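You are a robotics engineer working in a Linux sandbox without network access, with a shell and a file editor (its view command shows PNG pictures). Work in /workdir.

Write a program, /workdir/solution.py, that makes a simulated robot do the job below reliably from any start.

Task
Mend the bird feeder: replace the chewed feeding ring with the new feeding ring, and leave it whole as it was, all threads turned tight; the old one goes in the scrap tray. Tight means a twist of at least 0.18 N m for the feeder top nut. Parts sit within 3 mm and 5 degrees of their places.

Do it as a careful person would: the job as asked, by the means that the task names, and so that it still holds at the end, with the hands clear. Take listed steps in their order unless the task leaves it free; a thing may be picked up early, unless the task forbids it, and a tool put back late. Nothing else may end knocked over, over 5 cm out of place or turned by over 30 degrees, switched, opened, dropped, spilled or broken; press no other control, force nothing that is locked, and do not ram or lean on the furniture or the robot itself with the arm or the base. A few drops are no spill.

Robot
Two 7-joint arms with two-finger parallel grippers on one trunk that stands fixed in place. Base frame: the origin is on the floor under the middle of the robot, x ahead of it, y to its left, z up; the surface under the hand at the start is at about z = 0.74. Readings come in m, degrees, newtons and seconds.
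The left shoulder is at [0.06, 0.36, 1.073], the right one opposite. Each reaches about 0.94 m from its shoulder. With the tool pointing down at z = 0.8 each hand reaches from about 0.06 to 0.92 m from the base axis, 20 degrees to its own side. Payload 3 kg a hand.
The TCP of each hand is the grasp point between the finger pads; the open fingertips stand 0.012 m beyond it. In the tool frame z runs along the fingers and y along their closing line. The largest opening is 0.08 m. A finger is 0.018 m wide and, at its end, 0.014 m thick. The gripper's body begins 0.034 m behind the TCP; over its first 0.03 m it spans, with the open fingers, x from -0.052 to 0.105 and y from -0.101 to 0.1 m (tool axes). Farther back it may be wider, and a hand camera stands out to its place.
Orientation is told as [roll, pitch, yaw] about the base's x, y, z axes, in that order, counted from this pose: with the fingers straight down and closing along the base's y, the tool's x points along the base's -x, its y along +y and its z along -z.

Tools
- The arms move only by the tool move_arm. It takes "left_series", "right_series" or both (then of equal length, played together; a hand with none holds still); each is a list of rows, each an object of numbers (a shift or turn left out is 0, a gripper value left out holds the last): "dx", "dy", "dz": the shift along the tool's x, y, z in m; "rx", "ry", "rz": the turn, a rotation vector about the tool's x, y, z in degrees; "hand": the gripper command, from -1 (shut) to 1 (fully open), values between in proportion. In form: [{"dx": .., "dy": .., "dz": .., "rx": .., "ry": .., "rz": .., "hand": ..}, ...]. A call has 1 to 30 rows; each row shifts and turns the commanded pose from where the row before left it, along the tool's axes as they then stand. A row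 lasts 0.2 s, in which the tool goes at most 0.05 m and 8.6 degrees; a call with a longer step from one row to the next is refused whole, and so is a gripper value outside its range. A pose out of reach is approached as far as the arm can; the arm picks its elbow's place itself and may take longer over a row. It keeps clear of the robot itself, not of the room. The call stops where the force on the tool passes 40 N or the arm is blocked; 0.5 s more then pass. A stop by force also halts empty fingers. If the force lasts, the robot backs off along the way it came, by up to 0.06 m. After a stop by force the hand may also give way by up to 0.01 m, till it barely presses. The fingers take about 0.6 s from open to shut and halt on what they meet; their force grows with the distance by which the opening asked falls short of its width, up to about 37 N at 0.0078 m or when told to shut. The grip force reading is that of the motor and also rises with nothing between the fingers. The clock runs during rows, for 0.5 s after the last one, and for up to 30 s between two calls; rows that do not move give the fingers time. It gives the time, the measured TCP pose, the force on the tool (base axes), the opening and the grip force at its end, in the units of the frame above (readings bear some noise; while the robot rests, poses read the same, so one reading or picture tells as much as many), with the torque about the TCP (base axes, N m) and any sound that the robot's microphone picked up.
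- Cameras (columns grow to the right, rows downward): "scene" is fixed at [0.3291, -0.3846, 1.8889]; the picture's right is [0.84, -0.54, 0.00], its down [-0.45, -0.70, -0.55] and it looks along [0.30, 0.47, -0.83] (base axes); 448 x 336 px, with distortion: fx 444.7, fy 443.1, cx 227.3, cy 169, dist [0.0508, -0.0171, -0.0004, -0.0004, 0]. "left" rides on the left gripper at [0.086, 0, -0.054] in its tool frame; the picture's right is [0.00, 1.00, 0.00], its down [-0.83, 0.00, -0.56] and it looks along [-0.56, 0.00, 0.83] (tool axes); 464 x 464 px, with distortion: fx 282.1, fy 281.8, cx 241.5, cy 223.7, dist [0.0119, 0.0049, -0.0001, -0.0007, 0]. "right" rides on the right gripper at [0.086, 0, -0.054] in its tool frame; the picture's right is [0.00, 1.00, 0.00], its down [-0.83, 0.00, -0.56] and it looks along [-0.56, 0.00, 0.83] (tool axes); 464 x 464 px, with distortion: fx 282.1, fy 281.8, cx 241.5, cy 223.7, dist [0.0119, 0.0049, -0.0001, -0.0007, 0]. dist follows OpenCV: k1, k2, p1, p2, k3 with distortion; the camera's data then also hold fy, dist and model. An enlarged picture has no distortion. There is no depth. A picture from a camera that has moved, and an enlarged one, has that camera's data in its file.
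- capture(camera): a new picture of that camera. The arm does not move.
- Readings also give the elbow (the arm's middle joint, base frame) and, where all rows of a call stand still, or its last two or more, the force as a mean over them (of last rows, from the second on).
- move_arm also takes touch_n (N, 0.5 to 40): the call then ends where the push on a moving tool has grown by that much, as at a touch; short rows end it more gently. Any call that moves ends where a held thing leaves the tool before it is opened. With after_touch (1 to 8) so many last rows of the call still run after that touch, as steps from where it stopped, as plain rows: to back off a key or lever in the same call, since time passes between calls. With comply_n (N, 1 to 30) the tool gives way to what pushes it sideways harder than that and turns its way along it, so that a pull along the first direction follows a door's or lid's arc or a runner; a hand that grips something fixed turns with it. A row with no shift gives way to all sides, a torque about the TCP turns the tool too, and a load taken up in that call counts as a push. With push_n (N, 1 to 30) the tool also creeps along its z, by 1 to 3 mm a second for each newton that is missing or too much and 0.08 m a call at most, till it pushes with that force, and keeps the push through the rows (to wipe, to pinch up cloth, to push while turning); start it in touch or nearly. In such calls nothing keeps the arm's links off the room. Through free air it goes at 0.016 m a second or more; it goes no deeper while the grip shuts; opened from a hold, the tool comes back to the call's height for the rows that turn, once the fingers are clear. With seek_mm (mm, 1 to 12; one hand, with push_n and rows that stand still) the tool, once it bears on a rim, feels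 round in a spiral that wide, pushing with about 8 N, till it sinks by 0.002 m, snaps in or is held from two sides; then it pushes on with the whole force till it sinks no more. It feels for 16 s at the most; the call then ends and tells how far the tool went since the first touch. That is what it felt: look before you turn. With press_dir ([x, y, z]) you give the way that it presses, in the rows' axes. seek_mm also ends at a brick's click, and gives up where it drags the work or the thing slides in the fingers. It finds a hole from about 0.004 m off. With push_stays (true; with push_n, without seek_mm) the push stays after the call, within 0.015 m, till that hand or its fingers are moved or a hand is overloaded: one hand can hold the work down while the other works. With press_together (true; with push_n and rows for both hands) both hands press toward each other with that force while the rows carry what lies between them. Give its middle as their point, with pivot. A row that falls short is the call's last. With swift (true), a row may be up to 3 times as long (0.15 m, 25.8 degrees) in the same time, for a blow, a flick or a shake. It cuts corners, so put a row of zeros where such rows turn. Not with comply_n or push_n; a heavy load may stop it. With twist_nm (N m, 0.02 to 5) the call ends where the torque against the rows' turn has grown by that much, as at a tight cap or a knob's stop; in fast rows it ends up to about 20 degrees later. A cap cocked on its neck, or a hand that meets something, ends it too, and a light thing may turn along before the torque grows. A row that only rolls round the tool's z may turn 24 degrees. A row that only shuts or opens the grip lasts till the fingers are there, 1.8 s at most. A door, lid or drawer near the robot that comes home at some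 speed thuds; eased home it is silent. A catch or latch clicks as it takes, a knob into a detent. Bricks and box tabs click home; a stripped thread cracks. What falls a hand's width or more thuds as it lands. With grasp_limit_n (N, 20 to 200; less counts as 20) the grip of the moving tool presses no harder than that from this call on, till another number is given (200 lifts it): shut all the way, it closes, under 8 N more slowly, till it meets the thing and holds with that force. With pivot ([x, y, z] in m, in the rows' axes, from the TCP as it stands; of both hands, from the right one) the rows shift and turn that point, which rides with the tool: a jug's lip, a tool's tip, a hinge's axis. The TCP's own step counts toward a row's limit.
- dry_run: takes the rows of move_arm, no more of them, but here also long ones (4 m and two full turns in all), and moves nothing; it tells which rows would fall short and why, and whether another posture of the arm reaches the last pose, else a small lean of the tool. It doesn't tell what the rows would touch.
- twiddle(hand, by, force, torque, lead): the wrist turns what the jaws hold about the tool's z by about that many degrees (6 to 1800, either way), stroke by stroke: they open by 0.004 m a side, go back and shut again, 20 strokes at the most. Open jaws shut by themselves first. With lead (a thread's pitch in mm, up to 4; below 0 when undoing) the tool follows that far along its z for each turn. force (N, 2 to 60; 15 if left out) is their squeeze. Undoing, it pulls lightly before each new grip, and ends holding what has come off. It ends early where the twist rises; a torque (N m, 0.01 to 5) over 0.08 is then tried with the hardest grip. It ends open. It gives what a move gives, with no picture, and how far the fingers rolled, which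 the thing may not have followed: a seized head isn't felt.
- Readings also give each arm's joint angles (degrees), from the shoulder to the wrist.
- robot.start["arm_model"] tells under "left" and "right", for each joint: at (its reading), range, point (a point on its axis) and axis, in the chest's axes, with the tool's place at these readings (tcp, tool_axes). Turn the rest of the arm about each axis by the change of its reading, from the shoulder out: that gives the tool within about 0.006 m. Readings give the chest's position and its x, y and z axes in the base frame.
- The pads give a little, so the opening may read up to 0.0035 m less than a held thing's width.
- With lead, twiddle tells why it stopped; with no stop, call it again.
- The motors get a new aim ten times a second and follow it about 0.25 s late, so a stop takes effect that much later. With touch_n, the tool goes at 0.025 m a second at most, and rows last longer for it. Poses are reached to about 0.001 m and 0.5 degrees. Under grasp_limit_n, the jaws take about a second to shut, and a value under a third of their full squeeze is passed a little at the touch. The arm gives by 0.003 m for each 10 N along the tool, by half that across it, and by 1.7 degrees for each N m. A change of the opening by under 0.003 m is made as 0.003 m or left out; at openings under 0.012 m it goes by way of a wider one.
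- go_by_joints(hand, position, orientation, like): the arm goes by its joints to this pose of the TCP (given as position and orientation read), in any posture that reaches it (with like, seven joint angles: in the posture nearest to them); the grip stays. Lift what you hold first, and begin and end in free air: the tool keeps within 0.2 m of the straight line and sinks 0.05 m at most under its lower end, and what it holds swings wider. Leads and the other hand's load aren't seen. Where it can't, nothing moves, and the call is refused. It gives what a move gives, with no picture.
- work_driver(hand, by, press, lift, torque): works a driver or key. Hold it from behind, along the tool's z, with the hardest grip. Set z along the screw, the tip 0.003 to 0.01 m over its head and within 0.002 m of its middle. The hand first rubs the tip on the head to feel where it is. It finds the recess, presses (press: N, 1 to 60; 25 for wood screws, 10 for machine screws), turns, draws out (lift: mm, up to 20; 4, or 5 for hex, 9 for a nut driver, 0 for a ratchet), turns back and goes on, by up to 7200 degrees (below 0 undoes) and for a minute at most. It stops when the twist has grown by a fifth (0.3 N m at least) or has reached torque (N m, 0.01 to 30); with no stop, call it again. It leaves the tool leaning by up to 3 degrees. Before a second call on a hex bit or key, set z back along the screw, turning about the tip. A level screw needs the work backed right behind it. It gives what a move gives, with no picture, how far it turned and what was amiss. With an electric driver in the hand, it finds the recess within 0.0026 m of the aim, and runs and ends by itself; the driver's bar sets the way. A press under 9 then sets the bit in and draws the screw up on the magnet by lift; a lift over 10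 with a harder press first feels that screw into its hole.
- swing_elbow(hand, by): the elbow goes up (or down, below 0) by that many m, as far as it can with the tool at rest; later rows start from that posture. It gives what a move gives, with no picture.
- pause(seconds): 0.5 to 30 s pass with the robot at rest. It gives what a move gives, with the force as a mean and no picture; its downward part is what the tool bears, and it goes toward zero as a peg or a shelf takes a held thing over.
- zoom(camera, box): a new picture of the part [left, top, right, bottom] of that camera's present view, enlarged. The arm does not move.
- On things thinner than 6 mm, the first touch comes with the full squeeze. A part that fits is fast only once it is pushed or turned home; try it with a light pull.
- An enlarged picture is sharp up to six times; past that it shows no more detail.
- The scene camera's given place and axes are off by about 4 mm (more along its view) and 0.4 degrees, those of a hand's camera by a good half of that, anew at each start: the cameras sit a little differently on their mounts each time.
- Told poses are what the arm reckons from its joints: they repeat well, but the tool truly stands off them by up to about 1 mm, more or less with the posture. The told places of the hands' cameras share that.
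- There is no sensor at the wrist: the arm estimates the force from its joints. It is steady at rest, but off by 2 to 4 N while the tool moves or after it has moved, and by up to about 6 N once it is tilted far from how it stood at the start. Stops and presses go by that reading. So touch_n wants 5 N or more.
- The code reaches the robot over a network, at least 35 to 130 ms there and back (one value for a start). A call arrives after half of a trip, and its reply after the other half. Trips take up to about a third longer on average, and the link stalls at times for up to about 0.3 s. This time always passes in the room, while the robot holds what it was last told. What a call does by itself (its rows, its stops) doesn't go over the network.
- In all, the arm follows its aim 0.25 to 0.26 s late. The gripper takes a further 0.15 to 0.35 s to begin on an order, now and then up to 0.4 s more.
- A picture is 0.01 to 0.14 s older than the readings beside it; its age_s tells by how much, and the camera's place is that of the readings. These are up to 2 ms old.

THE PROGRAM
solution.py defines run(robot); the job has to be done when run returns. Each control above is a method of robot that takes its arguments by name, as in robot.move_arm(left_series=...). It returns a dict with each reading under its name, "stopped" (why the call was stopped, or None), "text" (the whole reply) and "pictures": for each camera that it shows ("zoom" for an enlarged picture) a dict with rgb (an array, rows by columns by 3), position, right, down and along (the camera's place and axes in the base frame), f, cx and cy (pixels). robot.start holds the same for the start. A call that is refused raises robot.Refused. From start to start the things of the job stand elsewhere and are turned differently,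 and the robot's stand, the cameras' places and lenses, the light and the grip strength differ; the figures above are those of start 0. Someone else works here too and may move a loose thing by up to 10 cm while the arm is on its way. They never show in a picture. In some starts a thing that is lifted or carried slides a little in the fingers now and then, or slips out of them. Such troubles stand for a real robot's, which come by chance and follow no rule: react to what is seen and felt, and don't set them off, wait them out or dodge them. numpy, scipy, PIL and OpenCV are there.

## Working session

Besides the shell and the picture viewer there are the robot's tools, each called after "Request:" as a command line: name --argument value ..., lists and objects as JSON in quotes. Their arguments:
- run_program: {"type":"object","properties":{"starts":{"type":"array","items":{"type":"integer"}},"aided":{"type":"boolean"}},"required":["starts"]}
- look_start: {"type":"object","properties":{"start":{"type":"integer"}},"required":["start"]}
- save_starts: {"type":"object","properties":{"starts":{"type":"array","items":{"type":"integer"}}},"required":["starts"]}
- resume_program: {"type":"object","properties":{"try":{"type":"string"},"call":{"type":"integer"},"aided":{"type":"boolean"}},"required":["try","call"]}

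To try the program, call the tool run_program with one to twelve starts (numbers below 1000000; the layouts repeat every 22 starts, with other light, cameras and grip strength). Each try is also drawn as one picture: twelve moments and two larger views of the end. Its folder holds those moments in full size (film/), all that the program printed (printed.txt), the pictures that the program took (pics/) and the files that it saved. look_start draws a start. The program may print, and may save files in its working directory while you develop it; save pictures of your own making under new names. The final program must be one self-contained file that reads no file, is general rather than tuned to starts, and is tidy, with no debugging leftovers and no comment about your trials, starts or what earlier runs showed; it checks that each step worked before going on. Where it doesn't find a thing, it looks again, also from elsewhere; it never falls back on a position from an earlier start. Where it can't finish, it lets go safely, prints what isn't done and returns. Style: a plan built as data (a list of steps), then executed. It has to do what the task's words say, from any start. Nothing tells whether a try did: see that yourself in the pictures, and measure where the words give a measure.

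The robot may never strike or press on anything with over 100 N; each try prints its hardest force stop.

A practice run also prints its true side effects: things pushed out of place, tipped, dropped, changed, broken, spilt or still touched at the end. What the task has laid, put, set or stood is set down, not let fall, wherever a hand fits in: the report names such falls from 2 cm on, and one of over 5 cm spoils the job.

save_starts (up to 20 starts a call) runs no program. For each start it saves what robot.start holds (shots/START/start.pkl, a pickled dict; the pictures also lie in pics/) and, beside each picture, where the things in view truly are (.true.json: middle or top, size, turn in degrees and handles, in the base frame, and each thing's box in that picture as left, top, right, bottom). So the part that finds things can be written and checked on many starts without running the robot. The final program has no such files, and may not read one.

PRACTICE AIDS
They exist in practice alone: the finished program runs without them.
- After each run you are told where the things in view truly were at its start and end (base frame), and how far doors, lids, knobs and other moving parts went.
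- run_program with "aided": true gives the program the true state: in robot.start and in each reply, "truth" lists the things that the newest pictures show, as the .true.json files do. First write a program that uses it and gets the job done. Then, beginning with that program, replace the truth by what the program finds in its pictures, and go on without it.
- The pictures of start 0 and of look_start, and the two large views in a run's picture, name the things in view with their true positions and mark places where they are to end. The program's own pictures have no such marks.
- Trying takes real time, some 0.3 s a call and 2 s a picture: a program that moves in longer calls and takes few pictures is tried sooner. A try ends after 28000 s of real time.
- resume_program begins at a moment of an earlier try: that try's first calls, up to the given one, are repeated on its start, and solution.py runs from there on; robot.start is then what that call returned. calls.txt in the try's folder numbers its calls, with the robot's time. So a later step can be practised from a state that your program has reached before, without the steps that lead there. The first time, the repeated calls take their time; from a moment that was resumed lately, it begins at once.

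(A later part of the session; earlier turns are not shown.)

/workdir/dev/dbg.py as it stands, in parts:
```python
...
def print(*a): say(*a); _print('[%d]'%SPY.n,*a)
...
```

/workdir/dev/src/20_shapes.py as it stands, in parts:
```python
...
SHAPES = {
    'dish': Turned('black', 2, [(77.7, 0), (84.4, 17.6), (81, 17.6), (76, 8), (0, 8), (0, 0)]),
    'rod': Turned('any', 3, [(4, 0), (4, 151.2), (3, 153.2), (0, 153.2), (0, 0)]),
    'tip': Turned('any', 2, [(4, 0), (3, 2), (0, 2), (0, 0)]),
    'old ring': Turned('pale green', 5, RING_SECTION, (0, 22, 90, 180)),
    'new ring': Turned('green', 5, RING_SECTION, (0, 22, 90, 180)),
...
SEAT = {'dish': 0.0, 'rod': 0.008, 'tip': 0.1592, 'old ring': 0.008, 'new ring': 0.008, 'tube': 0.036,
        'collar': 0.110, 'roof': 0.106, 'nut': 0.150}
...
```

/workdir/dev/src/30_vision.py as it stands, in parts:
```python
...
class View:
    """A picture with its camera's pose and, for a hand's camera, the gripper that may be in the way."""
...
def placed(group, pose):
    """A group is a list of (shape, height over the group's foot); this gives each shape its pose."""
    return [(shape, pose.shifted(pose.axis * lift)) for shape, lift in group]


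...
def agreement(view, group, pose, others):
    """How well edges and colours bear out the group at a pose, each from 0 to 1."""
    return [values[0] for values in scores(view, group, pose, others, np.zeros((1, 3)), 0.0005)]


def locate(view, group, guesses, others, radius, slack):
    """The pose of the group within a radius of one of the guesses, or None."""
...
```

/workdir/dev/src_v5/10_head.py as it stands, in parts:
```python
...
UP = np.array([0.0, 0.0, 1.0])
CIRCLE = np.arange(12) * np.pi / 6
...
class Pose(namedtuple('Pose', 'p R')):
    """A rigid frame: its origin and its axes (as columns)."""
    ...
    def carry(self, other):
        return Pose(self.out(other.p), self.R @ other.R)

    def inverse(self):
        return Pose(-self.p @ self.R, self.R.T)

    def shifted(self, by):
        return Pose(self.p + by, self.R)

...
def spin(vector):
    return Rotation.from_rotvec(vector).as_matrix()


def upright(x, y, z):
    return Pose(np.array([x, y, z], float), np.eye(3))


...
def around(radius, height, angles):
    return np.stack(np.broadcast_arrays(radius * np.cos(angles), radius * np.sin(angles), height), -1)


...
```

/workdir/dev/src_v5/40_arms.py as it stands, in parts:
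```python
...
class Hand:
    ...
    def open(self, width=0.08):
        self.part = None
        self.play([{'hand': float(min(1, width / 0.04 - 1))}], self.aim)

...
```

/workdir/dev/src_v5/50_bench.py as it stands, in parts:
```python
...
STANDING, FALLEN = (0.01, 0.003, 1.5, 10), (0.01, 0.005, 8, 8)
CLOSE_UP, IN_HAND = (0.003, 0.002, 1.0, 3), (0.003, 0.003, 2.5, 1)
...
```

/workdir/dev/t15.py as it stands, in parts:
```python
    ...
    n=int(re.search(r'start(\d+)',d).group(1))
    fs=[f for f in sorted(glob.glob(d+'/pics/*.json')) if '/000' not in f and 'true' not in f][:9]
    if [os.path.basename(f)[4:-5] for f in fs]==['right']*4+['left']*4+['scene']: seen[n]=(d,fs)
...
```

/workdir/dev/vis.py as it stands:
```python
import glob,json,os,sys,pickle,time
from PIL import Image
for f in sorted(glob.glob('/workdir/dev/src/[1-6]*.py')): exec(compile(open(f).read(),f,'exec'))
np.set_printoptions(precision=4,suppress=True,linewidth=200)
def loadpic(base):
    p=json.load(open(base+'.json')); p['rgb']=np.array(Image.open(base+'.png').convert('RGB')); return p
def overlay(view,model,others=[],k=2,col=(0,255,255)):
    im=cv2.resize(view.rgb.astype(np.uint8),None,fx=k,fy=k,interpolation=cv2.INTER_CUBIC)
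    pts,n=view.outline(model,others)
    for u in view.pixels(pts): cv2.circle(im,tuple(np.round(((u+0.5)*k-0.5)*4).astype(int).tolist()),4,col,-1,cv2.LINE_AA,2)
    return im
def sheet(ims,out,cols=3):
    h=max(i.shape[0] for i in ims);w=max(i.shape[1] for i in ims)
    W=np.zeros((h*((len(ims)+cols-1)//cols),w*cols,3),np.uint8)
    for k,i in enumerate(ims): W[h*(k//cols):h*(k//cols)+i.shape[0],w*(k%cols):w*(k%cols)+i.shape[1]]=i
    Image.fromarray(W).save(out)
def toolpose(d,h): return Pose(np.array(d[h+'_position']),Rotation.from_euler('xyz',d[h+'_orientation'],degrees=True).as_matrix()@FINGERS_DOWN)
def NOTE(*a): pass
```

Request:
run_program --starts '[166,167,168,169,170,171,172,173,174,175,176,177]'

```text
start 166: the program ran to its end; ended at 692 s after 374 calls; force stops 0; side effects: none; picture: runs/062_start166/film.png
truly, at the start (base frame, m): bird feeder dish middle [0.723, -0.044, 0.821], turned -114.0 degrees; new feeding ring middle [0.774, 0.275, 0.758], turned -87.0 degrees; seed tube middle [0.723, -0.044, 0.816], turned -114.0 degrees; feeder roof middle [0.723, -0.044, 0.868], turned -114.0 degrees; feeder top nut middle [0.723, -0.044, 0.902], turned -114.0 degrees; chewed feeding ring middle [0.723, -0.044, 0.766], turned -114.0 degrees; feeder scrap top [0.75, -0.28, 0.744], turned -90.0 degrees; scrap tray middle [0.75, -0.28, 0.755], turned -90.0 degrees
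truly, at the end (base frame, m): bird feeder dish middle [0.722, -0.044, 0.821], turned -113.0 degrees; new feeding ring middle [0.722, -0.045, 0.766], turned -113.0 degrees; seed tube middle [0.722, -0.045, 0.816], turned -113.0 degrees; feeder roof middle [0.722, -0.045, 0.868], turned -52.0 degrees; feeder top nut middle [0.722, -0.044, 0.902], turned -116.0 degrees; chewed feeding ring middle [0.749, -0.277, 0.762], turned -82.0 degrees; feeder scrap top [0.75, -0.28, 0.744], turned -90.0 degrees
The feeder is mended and the chewed ring is in the scrap tray.

start 167: the program ran to its end; ended at 691 s after 386 calls; force stops 0; side effects: none; picture: runs/062_start167/film.png
truly, at the start (base frame, m): bird feeder dish middle [0.533, 0.207, 0.821], turned -175.0 degrees; new feeding ring middle [0.671, 0.237, 0.758], turned -116.0 degrees; seed tube middle [0.533, 0.207, 0.816], turned -175.0 degrees; feeder roof middle [0.533, 0.207, 0.868], turned -175.0 degrees; feeder top nut middle [0.533, 0.207, 0.902], turned -175.0 degrees; chewed feeding ring middle [0.533, 0.207, 0.766], turned -175.0 degrees; feeder scrap top [0.6, -0.23, 0.744], turned -90.0 degrees; scrap tray middle [0.6, -0.23, 0.755], turned -90.0 degrees; bird feeder leaflet middle [0.872, -0.01, 0.873], turned -96.0 degrees
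truly, at the end (base frame, m): bird feeder dish middle [0.533, 0.206, 0.821], turned -175.0 degrees; new feeding ring middle [0.533, 0.206, 0.766], turned -86.0 degrees; feeder roof middle [0.533, 0.207, 0.868], turned 179.0 degrees; feeder top nut middle [0.533, 0.206, 0.902], turned -52.0 degrees; chewed feeding ring middle [0.599, -0.228, 0.762], turned -176.0 degrees; feeder scrap top [0.6, -0.23, 0.744], turned -90.0 degrees
The feeder is mended and the chewed ring is in the scrap tray.

start 168: the simulator could not run this start; take another

start 169: the program ran to its end; ended at 613 s after 353 calls; force stops 0; side effects: none; picture: runs/062_start169/film.png
truly, at the start (base frame, m): bird feeder dish middle [0.71, 0.142, 0.821], turned -109.0 degrees; new feeding ring middle [0.784, 0.298, 0.758], turned -117.0 degrees; seed tube middle [0.71, 0.142, 0.816], turned -109.0 degrees; feeder roof middle [0.71, 0.142, 0.868], turned -109.0 degrees; feeder top nut middle [0.71, 0.142, 0.902], turned -109.0 degrees; chewed feeding ring middle [0.71, 0.142, 0.766], turned -109.0 degrees; feeder scrap top [0.75, -0.23, 0.744], turned -90.0 degrees; scrap tray middle [0.75, -0.23, 0.755], turned -90.0 degrees
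truly, at the end (base frame, m): bird feeder dish middle [0.715, 0.143, 0.821], turned -111.0 degrees; new feeding ring middle [0.716, 0.143, 0.766], turned -111.0 degrees; seed tube middle [0.716, 0.143, 0.816], turned -111.0 degrees; feeder roof middle [0.715, 0.143, 0.868], turned -111.0 degrees; feeder top nut middle [0.715, 0.143, 0.902], turned -93.0 degrees; chewed feeding ring middle [0.749, -0.229, 0.762], turned -110.0 degrees; feeder scrap top [0.75, -0.23, 0.744], turned -90.0 degrees
The feeder is mended and the chewed ring is in the scrap tray.

start 170: the program ran to its end; ended at 677 s after 374 calls; force stops 0; side effects: none; picture: runs/062_start170/film.png
truly, at the start (base frame, m): bird feeder dish middle [0.739, 0.073, 0.821], turned -99.0 degrees; new feeding ring middle [0.794, 0.398, 0.758], turned -99.0 degrees; seed tube middle [0.739, 0.073, 0.816], turned -99.0 degrees; feeder roof middle [0.739, 0.073, 0.868], turned -99.0 degrees; feeder top nut middle [0.739, 0.073, 0.902], turned -99.0 degrees; chewed feeding ring middle [0.739, 0.073, 0.766], turned -99.0 degrees; feeder scrap top [0.75, -0.13, 0.744], turned -90.0 degrees; scrap tray middle [0.75, -0.13, 0.755], turned -90.0 degrees
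truly, at the end (base frame, m): bird feeder dish middle [0.737, 0.073, 0.821], turned -99.0 degrees; new feeding ring middle [0.736, 0.073, 0.766], turned -99.0 degrees; seed tube middle [0.737, 0.073, 0.816], turned -100.0 degrees; feeder roof middle [0.737, 0.074, 0.868], turned -60.0 degrees; feeder top nut middle [0.737, 0.073, 0.902], turned 33.0 degrees; chewed feeding ring middle [0.75, -0.129, 0.762], turned -99.0 degrees; feeder scrap top [0.75, -0.13, 0.744], turned -90.0 degrees
The feeder is mended and the chewed ring is in the scrap tray.

start 171: the program ran to its end; ended at 926 s after 505 calls; force stops 0; side effects: none; picture: runs/062_start171/film.png
truly, at the start (base frame, m): bird feeder dish middle [0.524, 0.045, 0.821], turned -124.0 degrees; new feeding ring middle [0.653, 0.344, 0.758], turned -99.0 degrees; seed tube middle [0.524, 0.045, 0.816], turned -124.0 degrees; feeder roof middle [0.524, 0.045, 0.868], turned -124.0 degrees; feeder top nut middle [0.524, 0.045, 0.902], turned -124.0 degrees; chewed feeding ring middle [0.524, 0.045, 0.766], turned -124.0 degrees; feeder scrap top [0.65, -0.23, 0.744], turned -90.0 degrees; bird feeder leaflet middle [0.891, 0.173, 0.873], turned -82.0 degrees; scrap tray middle [0.65, -0.23, 0.755], turned -90.0 degrees
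truly, at the end (base frame, m): bird feeder dish middle [0.526, 0.042, 0.821], turned -124.0 degrees; new feeding ring middle [0.526, 0.041, 0.766], turned -125.0 degrees; tube collar middle [0.526, 0.042, 0.859], turned -94.0 degrees; feeder roof middle [0.526, 0.041, 0.868], turned -125.0 degrees; feeder top nut middle [0.526, 0.042, 0.902], turned -109.0 degrees; chewed feeding ring middle [0.649, -0.246, 0.762], turned -92.0 degrees; feeder scrap top [0.65, -0.232, 0.744], turned -90.0 degrees
Trouble: the nut slipped out of the fingers.
Trouble: the tube slipped out of the fingers.
Trouble: the fingers did not get the collar.
The feeder is mended and the chewed ring is in the scrap tray.

start 172: the program ran to its end; ended at 691 s after 382 calls; force stops 0; side effects: none; picture: runs/062_start172/film.png
truly, at the start (base frame, m): bird feeder dish middle [0.684, 0.13, 0.821], turned -159.0 degrees; new feeding ring middle [0.85, 0.2, 0.758], turned -112.0 degrees; seed tube middle [0.684, 0.13, 0.816], turned -159.0 degrees; feeder roof middle [0.684, 0.13, 0.868], turned -159.0 degrees; feeder top nut middle [0.684, 0.13, 0.902], turned -159.0 degrees; chewed feeding ring middle [0.684, 0.13, 0.766], turned -159.0 degrees; feeder scrap top [0.75, -0.18, 0.744], turned -90.0 degrees; scrap tray middle [0.75, -0.18, 0.755], turned -90.0 degrees
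truly, at the end (base frame, m): bird feeder dish middle [0.687, 0.127, 0.821], turned -160.0 degrees; new feeding ring middle [0.686, 0.127, 0.766], turned -70.0 degrees; seed tube middle [0.685, 0.126, 0.816], turned -160.0 degrees; feeder roof middle [0.686, 0.128, 0.868], turned -160.0 degrees; feeder top nut middle [0.687, 0.127, 0.902], turned -90.0 degrees; chewed feeding ring middle [0.752, -0.178, 0.762], turned -180.0 degrees; feeder scrap top [0.75, -0.18, 0.744], turned -90.0 degrees
The feeder is mended and the chewed ring is in the scrap tray.

start 173: the program ran to its end; ended at 638 s after 375 calls; force stops 0; side effects: none; picture: runs/062_start173/film.png
truly, at the start (base frame, m): bird feeder dish middle [0.731, 0.122, 0.821], turned -84.0 degrees; new feeding ring middle [0.79, 0.454, 0.758], turned -84.0 degrees; seed tube middle [0.731, 0.122, 0.816], turned -84.0 degrees; feeder roof middle [0.731, 0.122, 0.868], turned -84.0 degrees; feeder top nut middle [0.731, 0.122, 0.902], turned -84.0 degrees; chewed feeding ring middle [0.731, 0.122, 0.766], turned -84.0 degrees; feeder scrap top [0.7, -0.13, 0.744], turned -90.0 degrees; scrap tray middle [0.7, -0.13, 0.755], turned -90.0 degrees
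truly, at the end (base frame, m): bird feeder dish middle [0.73, 0.125, 0.821], turned -84.0 degrees; new feeding ring middle [0.73, 0.125, 0.766], turned -84.0 degrees; seed tube middle [0.731, 0.124, 0.816], turned -84.0 degrees; feeder roof middle [0.73, 0.125, 0.868], turned -92.0 degrees; feeder top nut middle [0.73, 0.125, 0.902], turned -119.0 degrees; chewed feeding ring middle [0.702, -0.128, 0.762], turned -73.0 degrees; feeder scrap top [0.7, -0.13, 0.744], turned -90.0 degrees
The feeder is mended and the chewed ring is in the scrap tray.

start 174: the program ran to its end; ended at 644 s after 364 calls; force stops 0; side effects: none; picture: runs/062_start174/film.png
truly, at the start (base frame, m): bird feeder dish middle [0.665, 0.083, 0.821], turned -114.0 degrees; new feeding ring middle [0.775, 0.295, 0.758], turned -99.0 degrees; seed tube middle [0.665, 0.083, 0.816], turned -114.0 degrees; feeder roof middle [0.665, 0.083, 0.868], turned -114.0 degrees; feeder top nut middle [0.665, 0.083, 0.902], turned -114.0 degrees; chewed feeding ring middle [0.665, 0.083, 0.766], turned -114.0 degrees; feeder scrap top [0.65, -0.18, 0.744], turned -90.0 degrees; scrap tray middle [0.65, -0.18, 0.755], turned -90.0 degrees
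truly, at the end (base frame, m): bird feeder dish middle [0.663, 0.08, 0.821], turned -114.0 degrees; new feeding ring middle [0.663, 0.08, 0.766], turned -116.0 degrees; seed tube middle [0.663, 0.079, 0.816], turned -115.0 degrees; feeder roof middle [0.663, 0.08, 0.868], turned -114.0 degrees; feeder top nut middle [0.663, 0.08, 0.902], turned -56.0 degrees; chewed feeding ring middle [0.65, -0.179, 0.762], turned -103.0 degrees; feeder scrap top [0.65, -0.18, 0.744], turned -90.0 degrees
The feeder is mended and the chewed ring is in the scrap tray.

start 175: the program ran to its end; ended at 1352 s after 907 calls; force stops 0; side effects: none; picture: runs/062_start175/film.png
truly, at the start (base frame, m): bird feeder dish middle [0.66, 0.131, 0.821], turned -68.0 degrees; new feeding ring middle [0.576, 0.362, 0.758], turned -79.0 degrees; seed tube middle [0.66, 0.131, 0.816], turned -68.0 degrees; feeder roof middle [0.66, 0.131, 0.868], turned -68.0 degrees; feeder top nut middle [0.66, 0.131, 0.902], turned -68.0 degrees; chewed feeding ring middle [0.66, 0.131, 0.766], turned -68.0 degrees; feeder scrap top [0.75, -0.08, 0.744], turned -90.0 degrees; scrap tray middle [0.75, -0.08, 0.755], turned -90.0 degrees
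truly, at the end (base frame, m): bird feeder dish middle [0.66, 0.131, 0.821], turned -68.0 degrees; new feeding ring middle [0.66, 0.131, 0.766], turned -68.0 degrees; seed tube middle [0.661, 0.124, 0.82], turned -71.0 degrees; tube collar middle [0.68, 0.389, 0.749], turned -62.0 degrees; feeder roof middle [0.561, -0.031, 0.762], turned -68.0 degrees; feeder top nut middle [0.68, 0.289, 0.752], turned -28.0 degrees; chewed feeding ring middle [0.501, 0.089, 0.758], turned -58.0 degrees; feeder scrap top [0.75, -0.08, 0.744], turned -90.0 degrees
Trouble: the collar does not go onto the rod.
Trouble: the collar does not go onto the rod.
Trouble: the collar does not go onto the rod.
Trouble: the collar does not go onto the rod.
Trouble: the collar does not go onto the rod.
Trouble: the collar does not go onto the rod.
Trouble: the collar does not go onto the rod.
Trouble: the collar does not go onto the rod.
Not done: put the collar on; put the roof on; screw the nut on tight; put the chewed ring in the scrap tray; check the feeder.

start 176: the program ran to its end; ended at 677 s after 380 calls; force stops 0; side effects: none; picture: runs/062_start176/film.png
truly, at the start (base frame, m): bird feeder dish middle [0.716, 0.303, 0.821], turned -157.0 degrees; new feeding ring middle [0.847, 0.286, 0.758], turned -97.0 degrees; seed tube middle [0.716, 0.303, 0.816], turned -157.0 degrees; feeder roof middle [0.716, 0.303, 0.868], turned -157.0 degrees; feeder top nut middle [0.716, 0.303, 0.902], turned -157.0 degrees; chewed feeding ring middle [0.716, 0.303, 0.766], turned -157.0 degrees; feeder scrap top [0.691, 0.009, 0.744], turned 15.0 degrees; scrap tray middle [0.691, 0.009, 0.755], turned 15.0 degrees
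truly, at the end (base frame, m): bird feeder dish middle [0.716, 0.304, 0.821], turned -159.0 degrees; new feeding ring middle [0.716, 0.304, 0.766], turned -157.0 degrees; seed tube middle [0.716, 0.304, 0.816], turned -153.0 degrees; feeder roof middle [0.717, 0.304, 0.868], turned -164.0 degrees; feeder top nut middle [0.716, 0.304, 0.902], turned 141.0 degrees; chewed feeding ring middle [0.691, 0.008, 0.762], turned 178.0 degrees; feeder scrap top [0.691, 0.009, 0.744], turned 15.0 degrees
The feeder is mended and the chewed ring is in the scrap tray.

start 177: the program ran to its end; ended at 710 s after 393 calls; force stops 0; side effects: none; picture: runs/062_start177/film.png
truly, at the start (base frame, m): bird feeder dish middle [0.718, 0.135, 0.821], turned -45.0 degrees; new feeding ring middle [0.607, 0.166, 0.758], turned -62.0 degrees; seed tube middle [0.718, 0.135, 0.816], turned -45.0 degrees; feeder roof middle [0.718, 0.135, 0.868], turned -45.0 degrees; feeder top nut middle [0.718, 0.135, 0.902], turned -45.0 degrees; chewed feeding ring middle [0.718, 0.135, 0.766], turned -45.0 degrees; feeder scrap top [0.7, -0.23, 0.744], turned -90.0 degrees; scrap tray middle [0.7, -0.23, 0.755], turned -90.0 degrees
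truly, at the end (base frame, m): bird feeder dish middle [0.716, 0.13, 0.821], turned -46.0 degrees; new feeding ring middle [0.716, 0.13, 0.766], turned -136.0 degrees; seed tube middle [0.716, 0.13, 0.816], turned -44.0 degrees; feeder roof middle [0.716, 0.13, 0.868], turned -47.0 degrees; feeder top nut middle [0.716, 0.13, 0.902], turned 47.0 degrees; chewed feeding ring middle [0.699, -0.228, 0.762], turned -66.0 degrees; feeder scrap top [0.7, -0.23, 0.744], turned -90.0 degrees
The feeder is mended and the chewed ring is in the scrap tray.
```

```bash
cd /workdir; cp solution.py dev/final_062.py; head -c 600 runs/062_start175/calls.txt; echo; sed -n 195,275p runs/062_start175/calls.txt | cut -c1-160 | paste - - - ; ls runs/062_start175/pics | grep png | sed -n 45,85p | tr '\n' ' '; ls runs/062_start175
```

```text
1 1.0 s move_arm
2 2.0 s move_arm
3 4.0 s move_arm
4 6.4 s move_arm
5 6.5 s capture
6 8.5 s move_arm
7 8.6 s capture
8 10.8 s move_arm
9 10.9 s capture
10 12.8 s move_arm
11 12.9 s capture
12 15.3 s move_arm
13 16.5 s move_arm
14 16.6 s capture
15 18.6 s move_arm
16 18.7 s capture
17 20.9 s move_arm
18 21.0 s capture
19 22.8 s move_arm
20 22.9 s capture
21 25.2 s move_arm
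22 25.6 s capture
23 46.4 s move_arm
24 46.5 s zoom
25 49.8 s move_arm
26 49.9 s zoom
27 52.9 s move_arm
28 53.0 s zoom
29 56.5 s move_arm
30 56.6 s zoom
31 63.3 s move_arm
32 63.5 s zoom
33 64.9 s move_arm
34 65.0 s zoom
35 
195 343.6 s zoom	196 343.9 s zoom	197 345.2 s move_arm
198 351.2 s move_arm	199 352.2 s move_arm	200 354.1 s move_arm
201 355.7 s move_arm	202 357.3 s move_arm	203 359.1 s move_arm
204 360.3 s move_arm	205 362.6 s move_arm	206 363.8 s move_arm
207 365.6 s move_arm	208 366.8 s move_arm	209 366.9 s zoom
210 372.9 s move_arm	211 373.0 s zoom	212 374.4 s move_arm
213 376.4 s move_arm	214 378.0 s move_arm	215 379.6 s move_arm
216 379.7 s zoom	217 383.3 s move_arm	218 383.4 s zoom
219 383.7 s zoom	220 385.4 s move_arm	221 386.8 s move_arm
222 387.8 s move_arm	223 390.7 s move_arm	224 392.5 s move_arm
225 392.6 s zoom	226 395.9 s move_arm	227 397.1 s move_arm
228 398.9 s move_arm	229 399.1 s zoom	230 399.3 s zoom
231 401.0 s move_arm	232 402.6 s move_arm	233 403.7 s move_arm
234 406.6 s move_arm	235 406.7 s zoom	236 409.5 s move_arm
237 410.5 s move_arm	238 411.7 s move_arm	239 412.7 s move_arm
240 414.3 s move_arm	241 415.9 s move_arm	242 416.0 s zoom
243 417.6 s move_arm	244 419.3 s move_arm	245 419.4 s zoom
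246 419.7 s zoom	247 421.6 s move_arm	248 423.2 s move_arm
249 424.2 s move_arm	250 426.0 s move_arm	251 429.0 s move_arm
252 429.1 s zoom	253 431.9 s move_arm	254 433.1 s move_arm
255 435.0 s move_arm	256 435.1 s zoom	257 435.4 s zoom
258 437.1 s move_arm	259 438.7 s move_arm	260 439.7 s move_arm
261 442.6 s move_arm	262 442.8 s zoom	263 445.6 s move_arm
264 446.6 s move_arm	265 447.8 s move_arm	266 448.8 s move_arm
267 450.6 s move_arm	268 453.6 s move_arm	269 453.7 s zoom
270 456.5 s move_arm	271 458.2 s move_arm	272 458.3 s zoom
273 458.6 s zoom	274 460.5 s move_arm	275 461.9 s move_arm
195_zoom.png 201_zoom.png 203_zoom.png 204_zoom.png 219_zoom.png 221_zoom.png 227_zoom.png 229_zoom.png 230_zoom.png 244_zoom.png 247_zoom.png 252_zoom.png 254_zoom.png 255_zoom.png 261_zoom.png 266_zoom.png 267_zoom.png 272_zoom.png 280_zoom.png 283_zoom.png 284_zoom.png 290_zoom.png 294_zoom.png 295_zoom.png 301_zoom.png 308_zoom.png 311_zoom.png 312_zoom.png 318_zoom.png 322_zoom.png 328_zoom.png 330_zoom.png 336_zoom.png 338_zoom.png 339_zoom.png 345_zoom.png 349_zoom.png 350_zoom.png 356_zoom.png 362_zoom.png 365_zoom.png calls.txt
film
film.png
pics
printed.txt
solution.py
```

View /workdir/runs/062_start175/film.png

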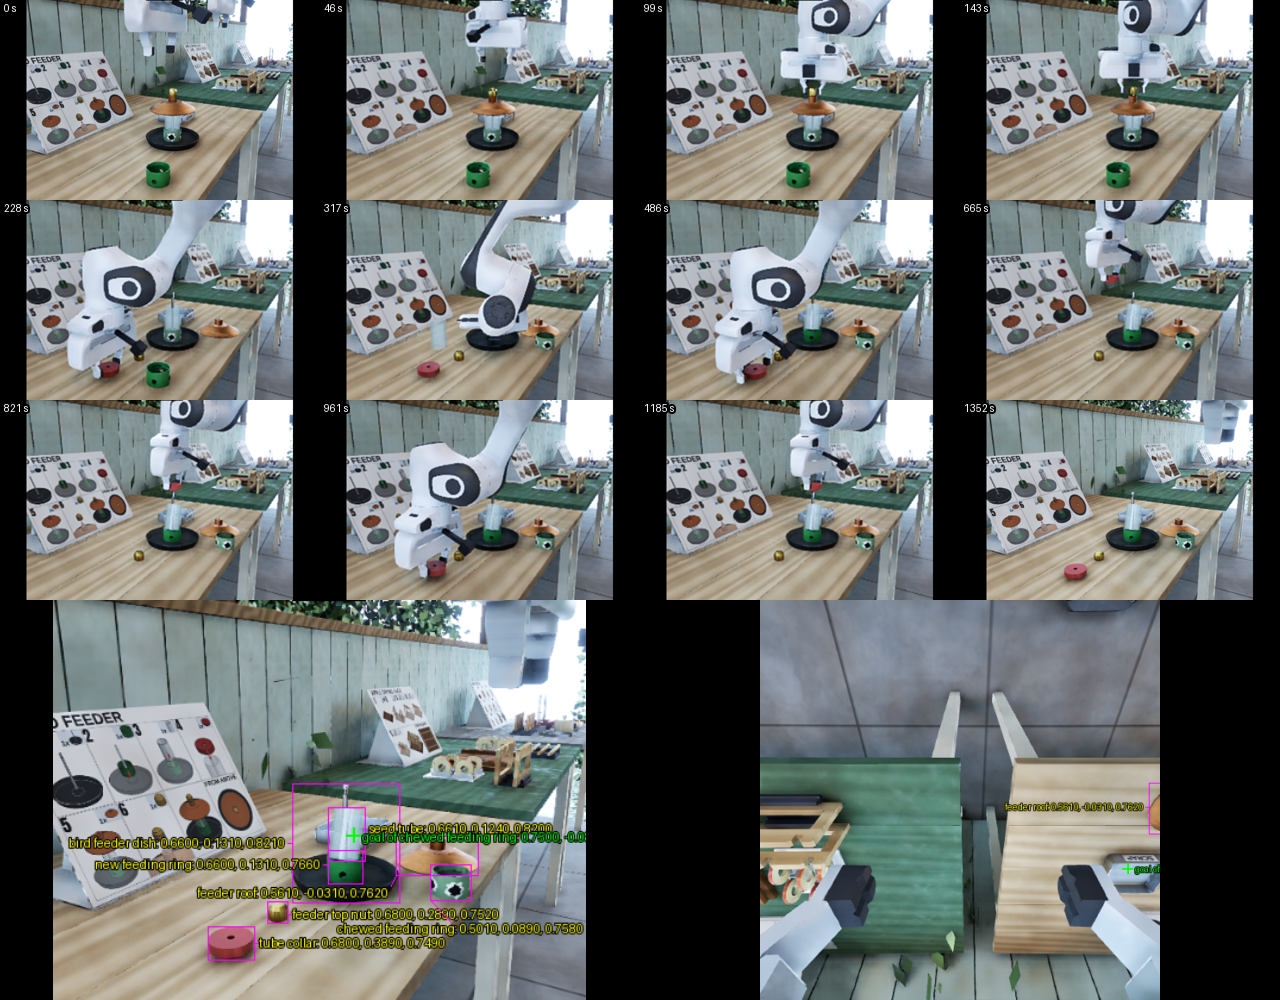

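```bash
cd /workdir/dev; cat > t39.py <<'E'
from vis import *
run='/workdir/runs/062_start175'
calls=[(int(l.split()[0]),l.split()[1]) for l in open(run+'/calls.txt') if l.split()[-1] in('zoom','capture')]
files=[f[:-5] for f in sorted(glob.glob(run+'/pics/*.json')) if not os.path.basename(f).startswith('000')]
print(len(calls),len(files)); ims=[]
for (c,t),f in zip(calls,files):
    if 180<=c<=230:
        im=np.ascontiguousarray(loadpic(f)['rgb']); cv2.putText(im,f'{c} {t} {os.path.basename(f)}',(4,16),0,.55,(255,255,0),2); ims.append(im)
sheet(ims,'s.png',4)
E
python t39.py
```

```text
219 219
```

View /workdir/dev/s.png

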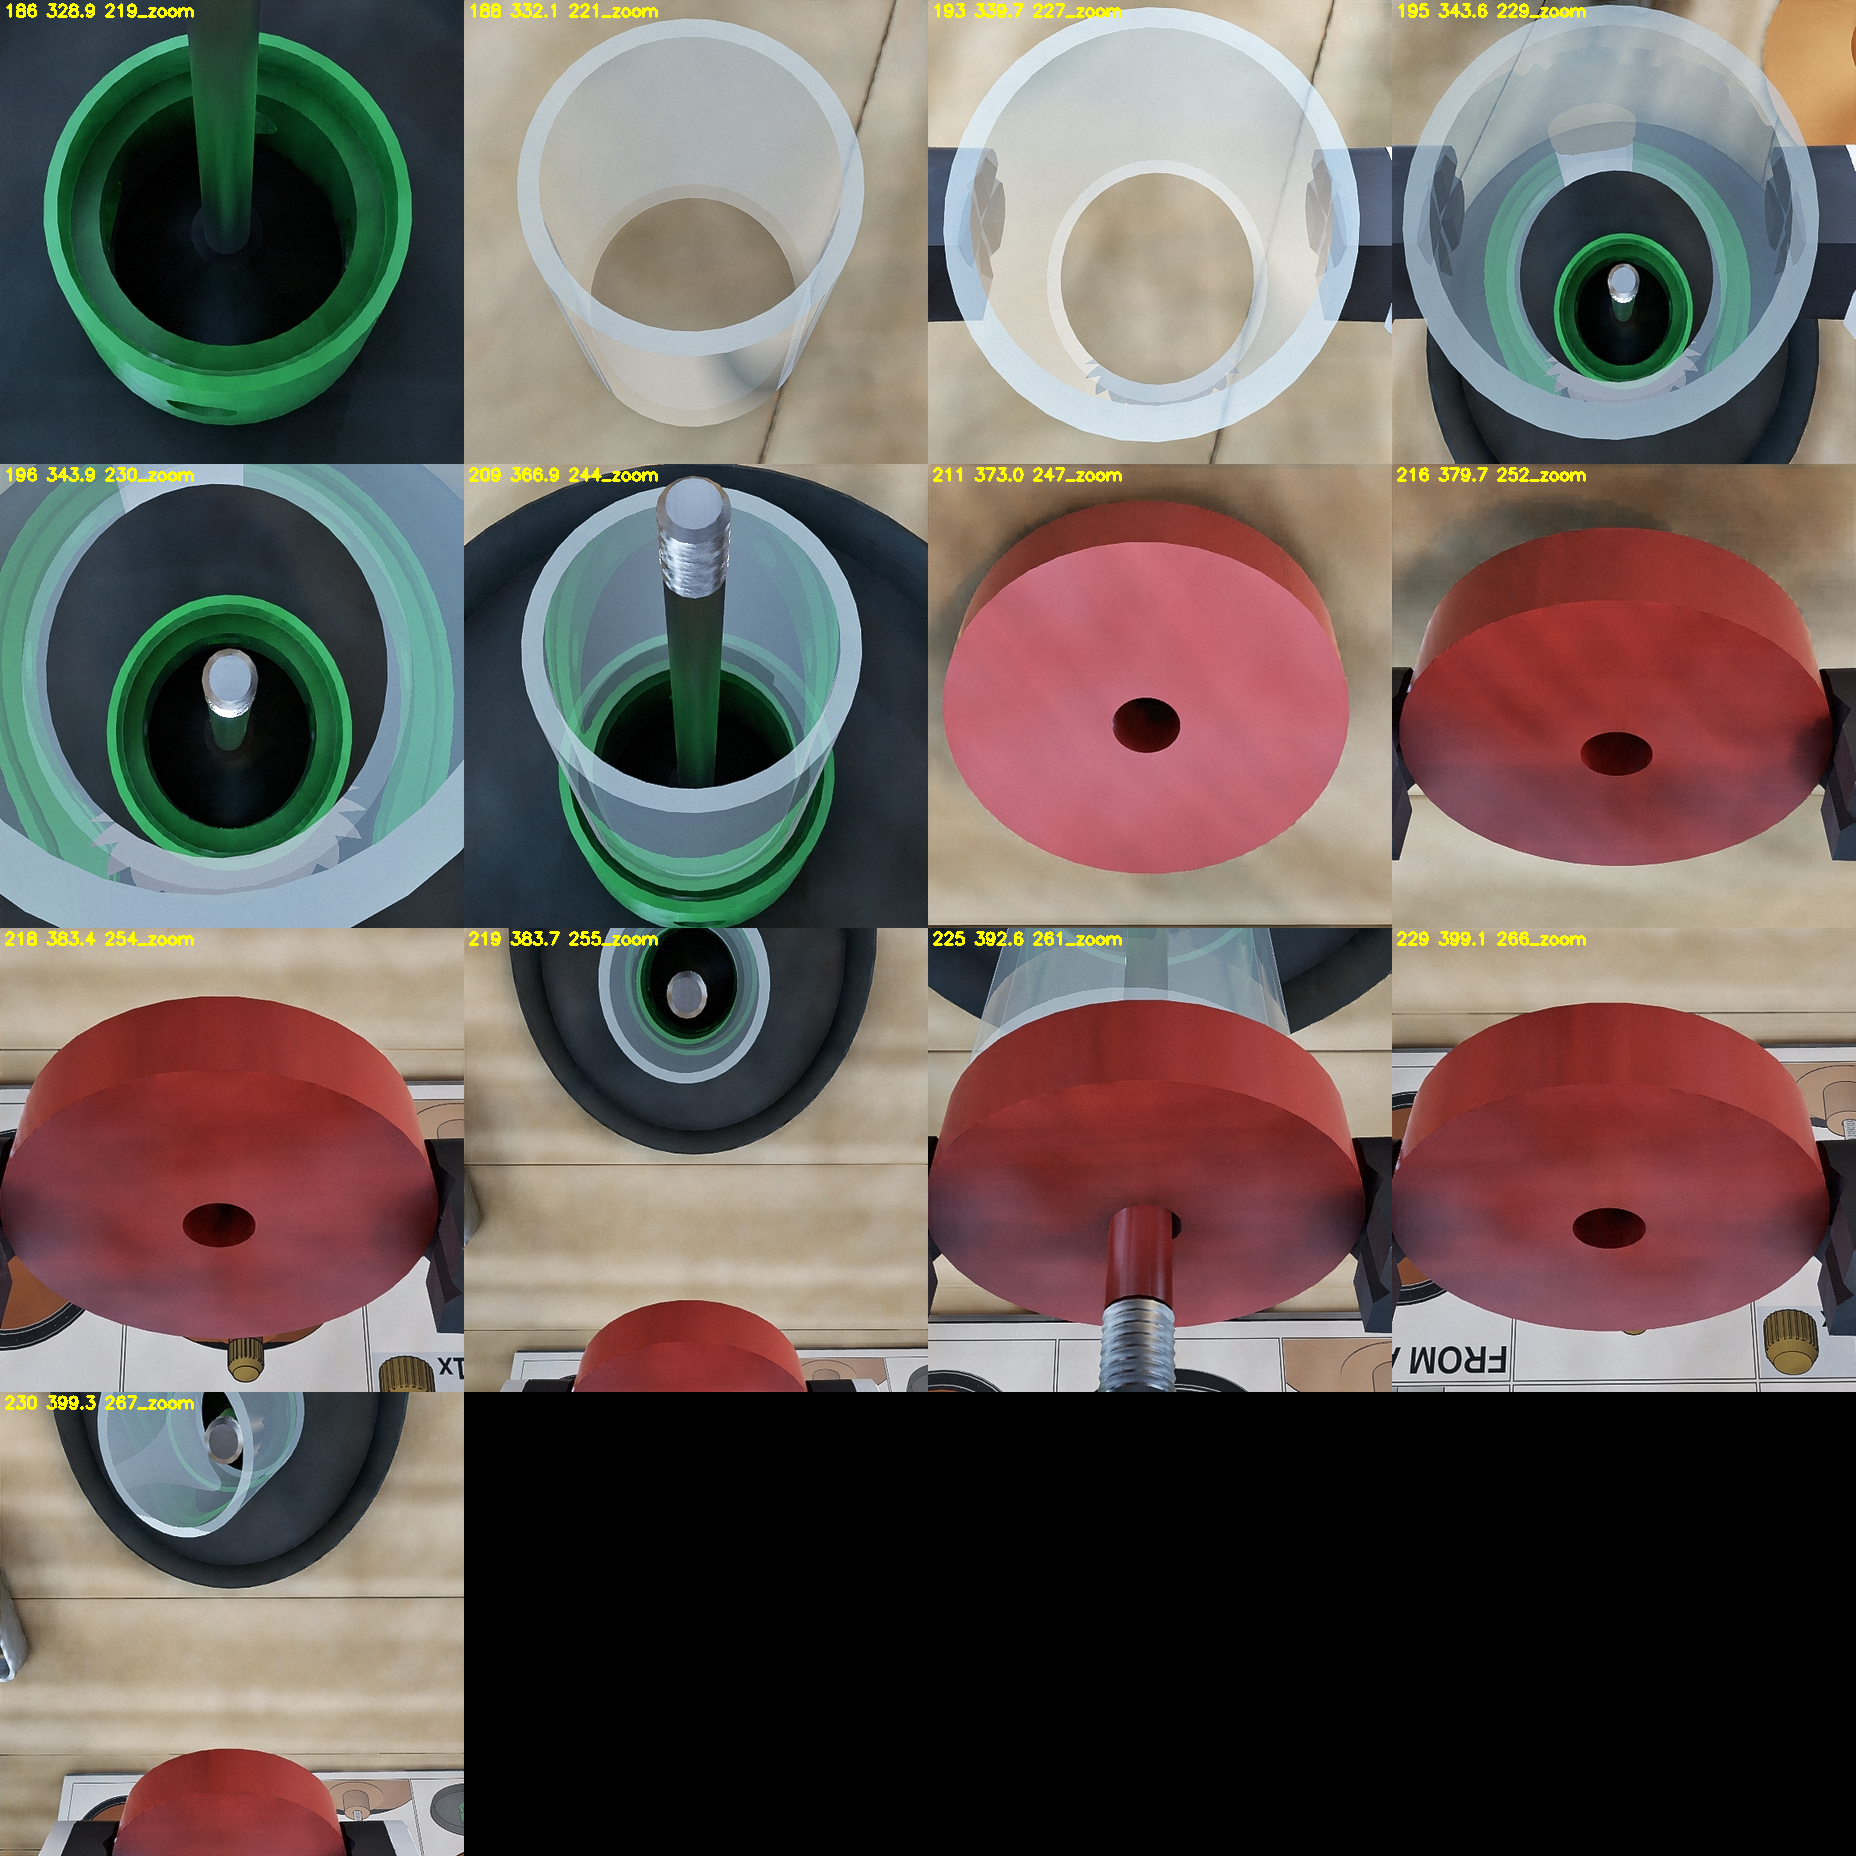

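```bash
cd /workdir/dev; cat > t40.py <<'E'
from vis import *
d='/workdir/runs/062_start175/pics/'
def V(n): return View(loadpic(d+f'{n}_zoom'))
dish=upright(.66,.131,.74)
def G(n): return [(SHAPES[n],0.0)]
ims=[]
def show(n,name,guesses,others=[],r=0.008,slack=IN_HAND):
    v=V(n); p=locate(v,G(name),guesses,others,r,slack)
    print(n,name,'cam',v.camera.p, p and (p.p,p.axis,np.round(agreement(v,G(name),p,others),2)))
    if p: ims.append(overlay(v,placed(G(name),p),others,1))
    return p
seat=lambda n:dish.shifted(UP*SEAT[n])
show(219,'new ring',[seat('new ring')],slack=CLOSE_UP)
show(244,'tube',[seat('tube').shifted(UP*z) for z in (0,.003,.006)],slack=CLOSE_UP)
show(244,'tip',[seat('tip')],slack=(0.002, 0.0005, 0.01, 1))
show(255,'tip',[seat('tip')],slack=(0.002, 0.0005, 0.01, 1))
show(255,'tube',[seat('tube')],slack=CLOSE_UP)
p=show(261,'collar',[seat('collar').shifted(UP*z) for z in np.arange(0,.02,.002)])
cam=V(261).camera
for n in (252,254,266):
    g=V(n).camera.carry(cam.inverse().carry(p)); q=show(n,'collar',[g]); print('   in cam',V(n).camera.inverse().carry(q).p, V(n).camera.inverse().carry(q).axis)
print('   in cam',cam.inverse().carry(p).p,cam.inverse().carry(p).axis)
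show(267,'tube',[Pose(seat('tube').p+UP*.004,spin(around(np.radians(l),0,a))) for l in (6,12) for a in CIRCLE],slack=FALLEN)
sheet(ims,'s.png',5)
E
python t40.py
```

```text
219 new ring cam [0.6345 0.1742 0.9454] (array([0.6614, 0.1303, 0.7515]), array([-0.0063,  0.0082,  0.9999]), array([0.81, 0.95]))
244 tube cam [0.6434 0.1769 1.0006] (array([0.6624, 0.1294, 0.7799]), array([-0.0028,  0.0028,  1.    ]), array([0.76, 1.  ]))
244 tip cam [0.6434 0.1769 1.0006] (array([0.6616, 0.1294, 0.8992]), array([-0.,  0.,  1.]), array([0.77, 1.  ]))
255 tip cam [0.6532 0.1316 1.002 ] (array([0.6569, 0.1294, 0.8993]), array([0., 0., 1.]), array([0.82, 1.  ]))
255 tube cam [0.6532 0.1316 1.002 ] (array([0.6574, 0.1277, 0.7782]), array([0.0045, 0.0009, 1.    ]), array([0.93, 1.  ]))
261 collar cam [0.5738 0.1318 0.9318] (array([0.6563, 0.1298, 0.8568]), array([0.0574, 0.0026, 0.9984]), array([0.7 , 0.96]))
252 collar cam [0.6139 0.3907 0.8282] (array([0.6969, 0.3887, 0.7533]), array([ 0.0054, -0.0004,  1.    ]), array([0.92, 0.96]))
   in cam [-0.0016  0.0265  0.1086] [-0.0011  0.5669 -0.8238]
254 collar cam [0.6532 0.1316 1.002 ] (array([0.7363, 0.1297, 0.9271]), array([ 0.0036, -0.0001,  1.    ]), array([0.89, 0.92]))
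   in cam [-0.0016  0.0266  0.1087] [-0.0003  0.5659 -0.8245]
266 collar cam [0.6504 0.1318 1.0012] (array([0.7366, 0.13  , 0.9309]), array([ 0.0062, -0.0018,  1.    ]), array([0.89, 0.99]))
   in cam [-0.0018  0.0259  0.1082] [ 0.0022  0.6118 -0.791 ]
   in cam [-0.0017  0.026   0.1084] [ 0.0023  0.6091 -0.7931]
267 tube cam [0.6503 0.1318 1.0012] (array([0.662 , 0.1319, 0.7771]), array([ 0.0092, -0.2278,  0.9737]), array([0.57, 1.  ]))
```

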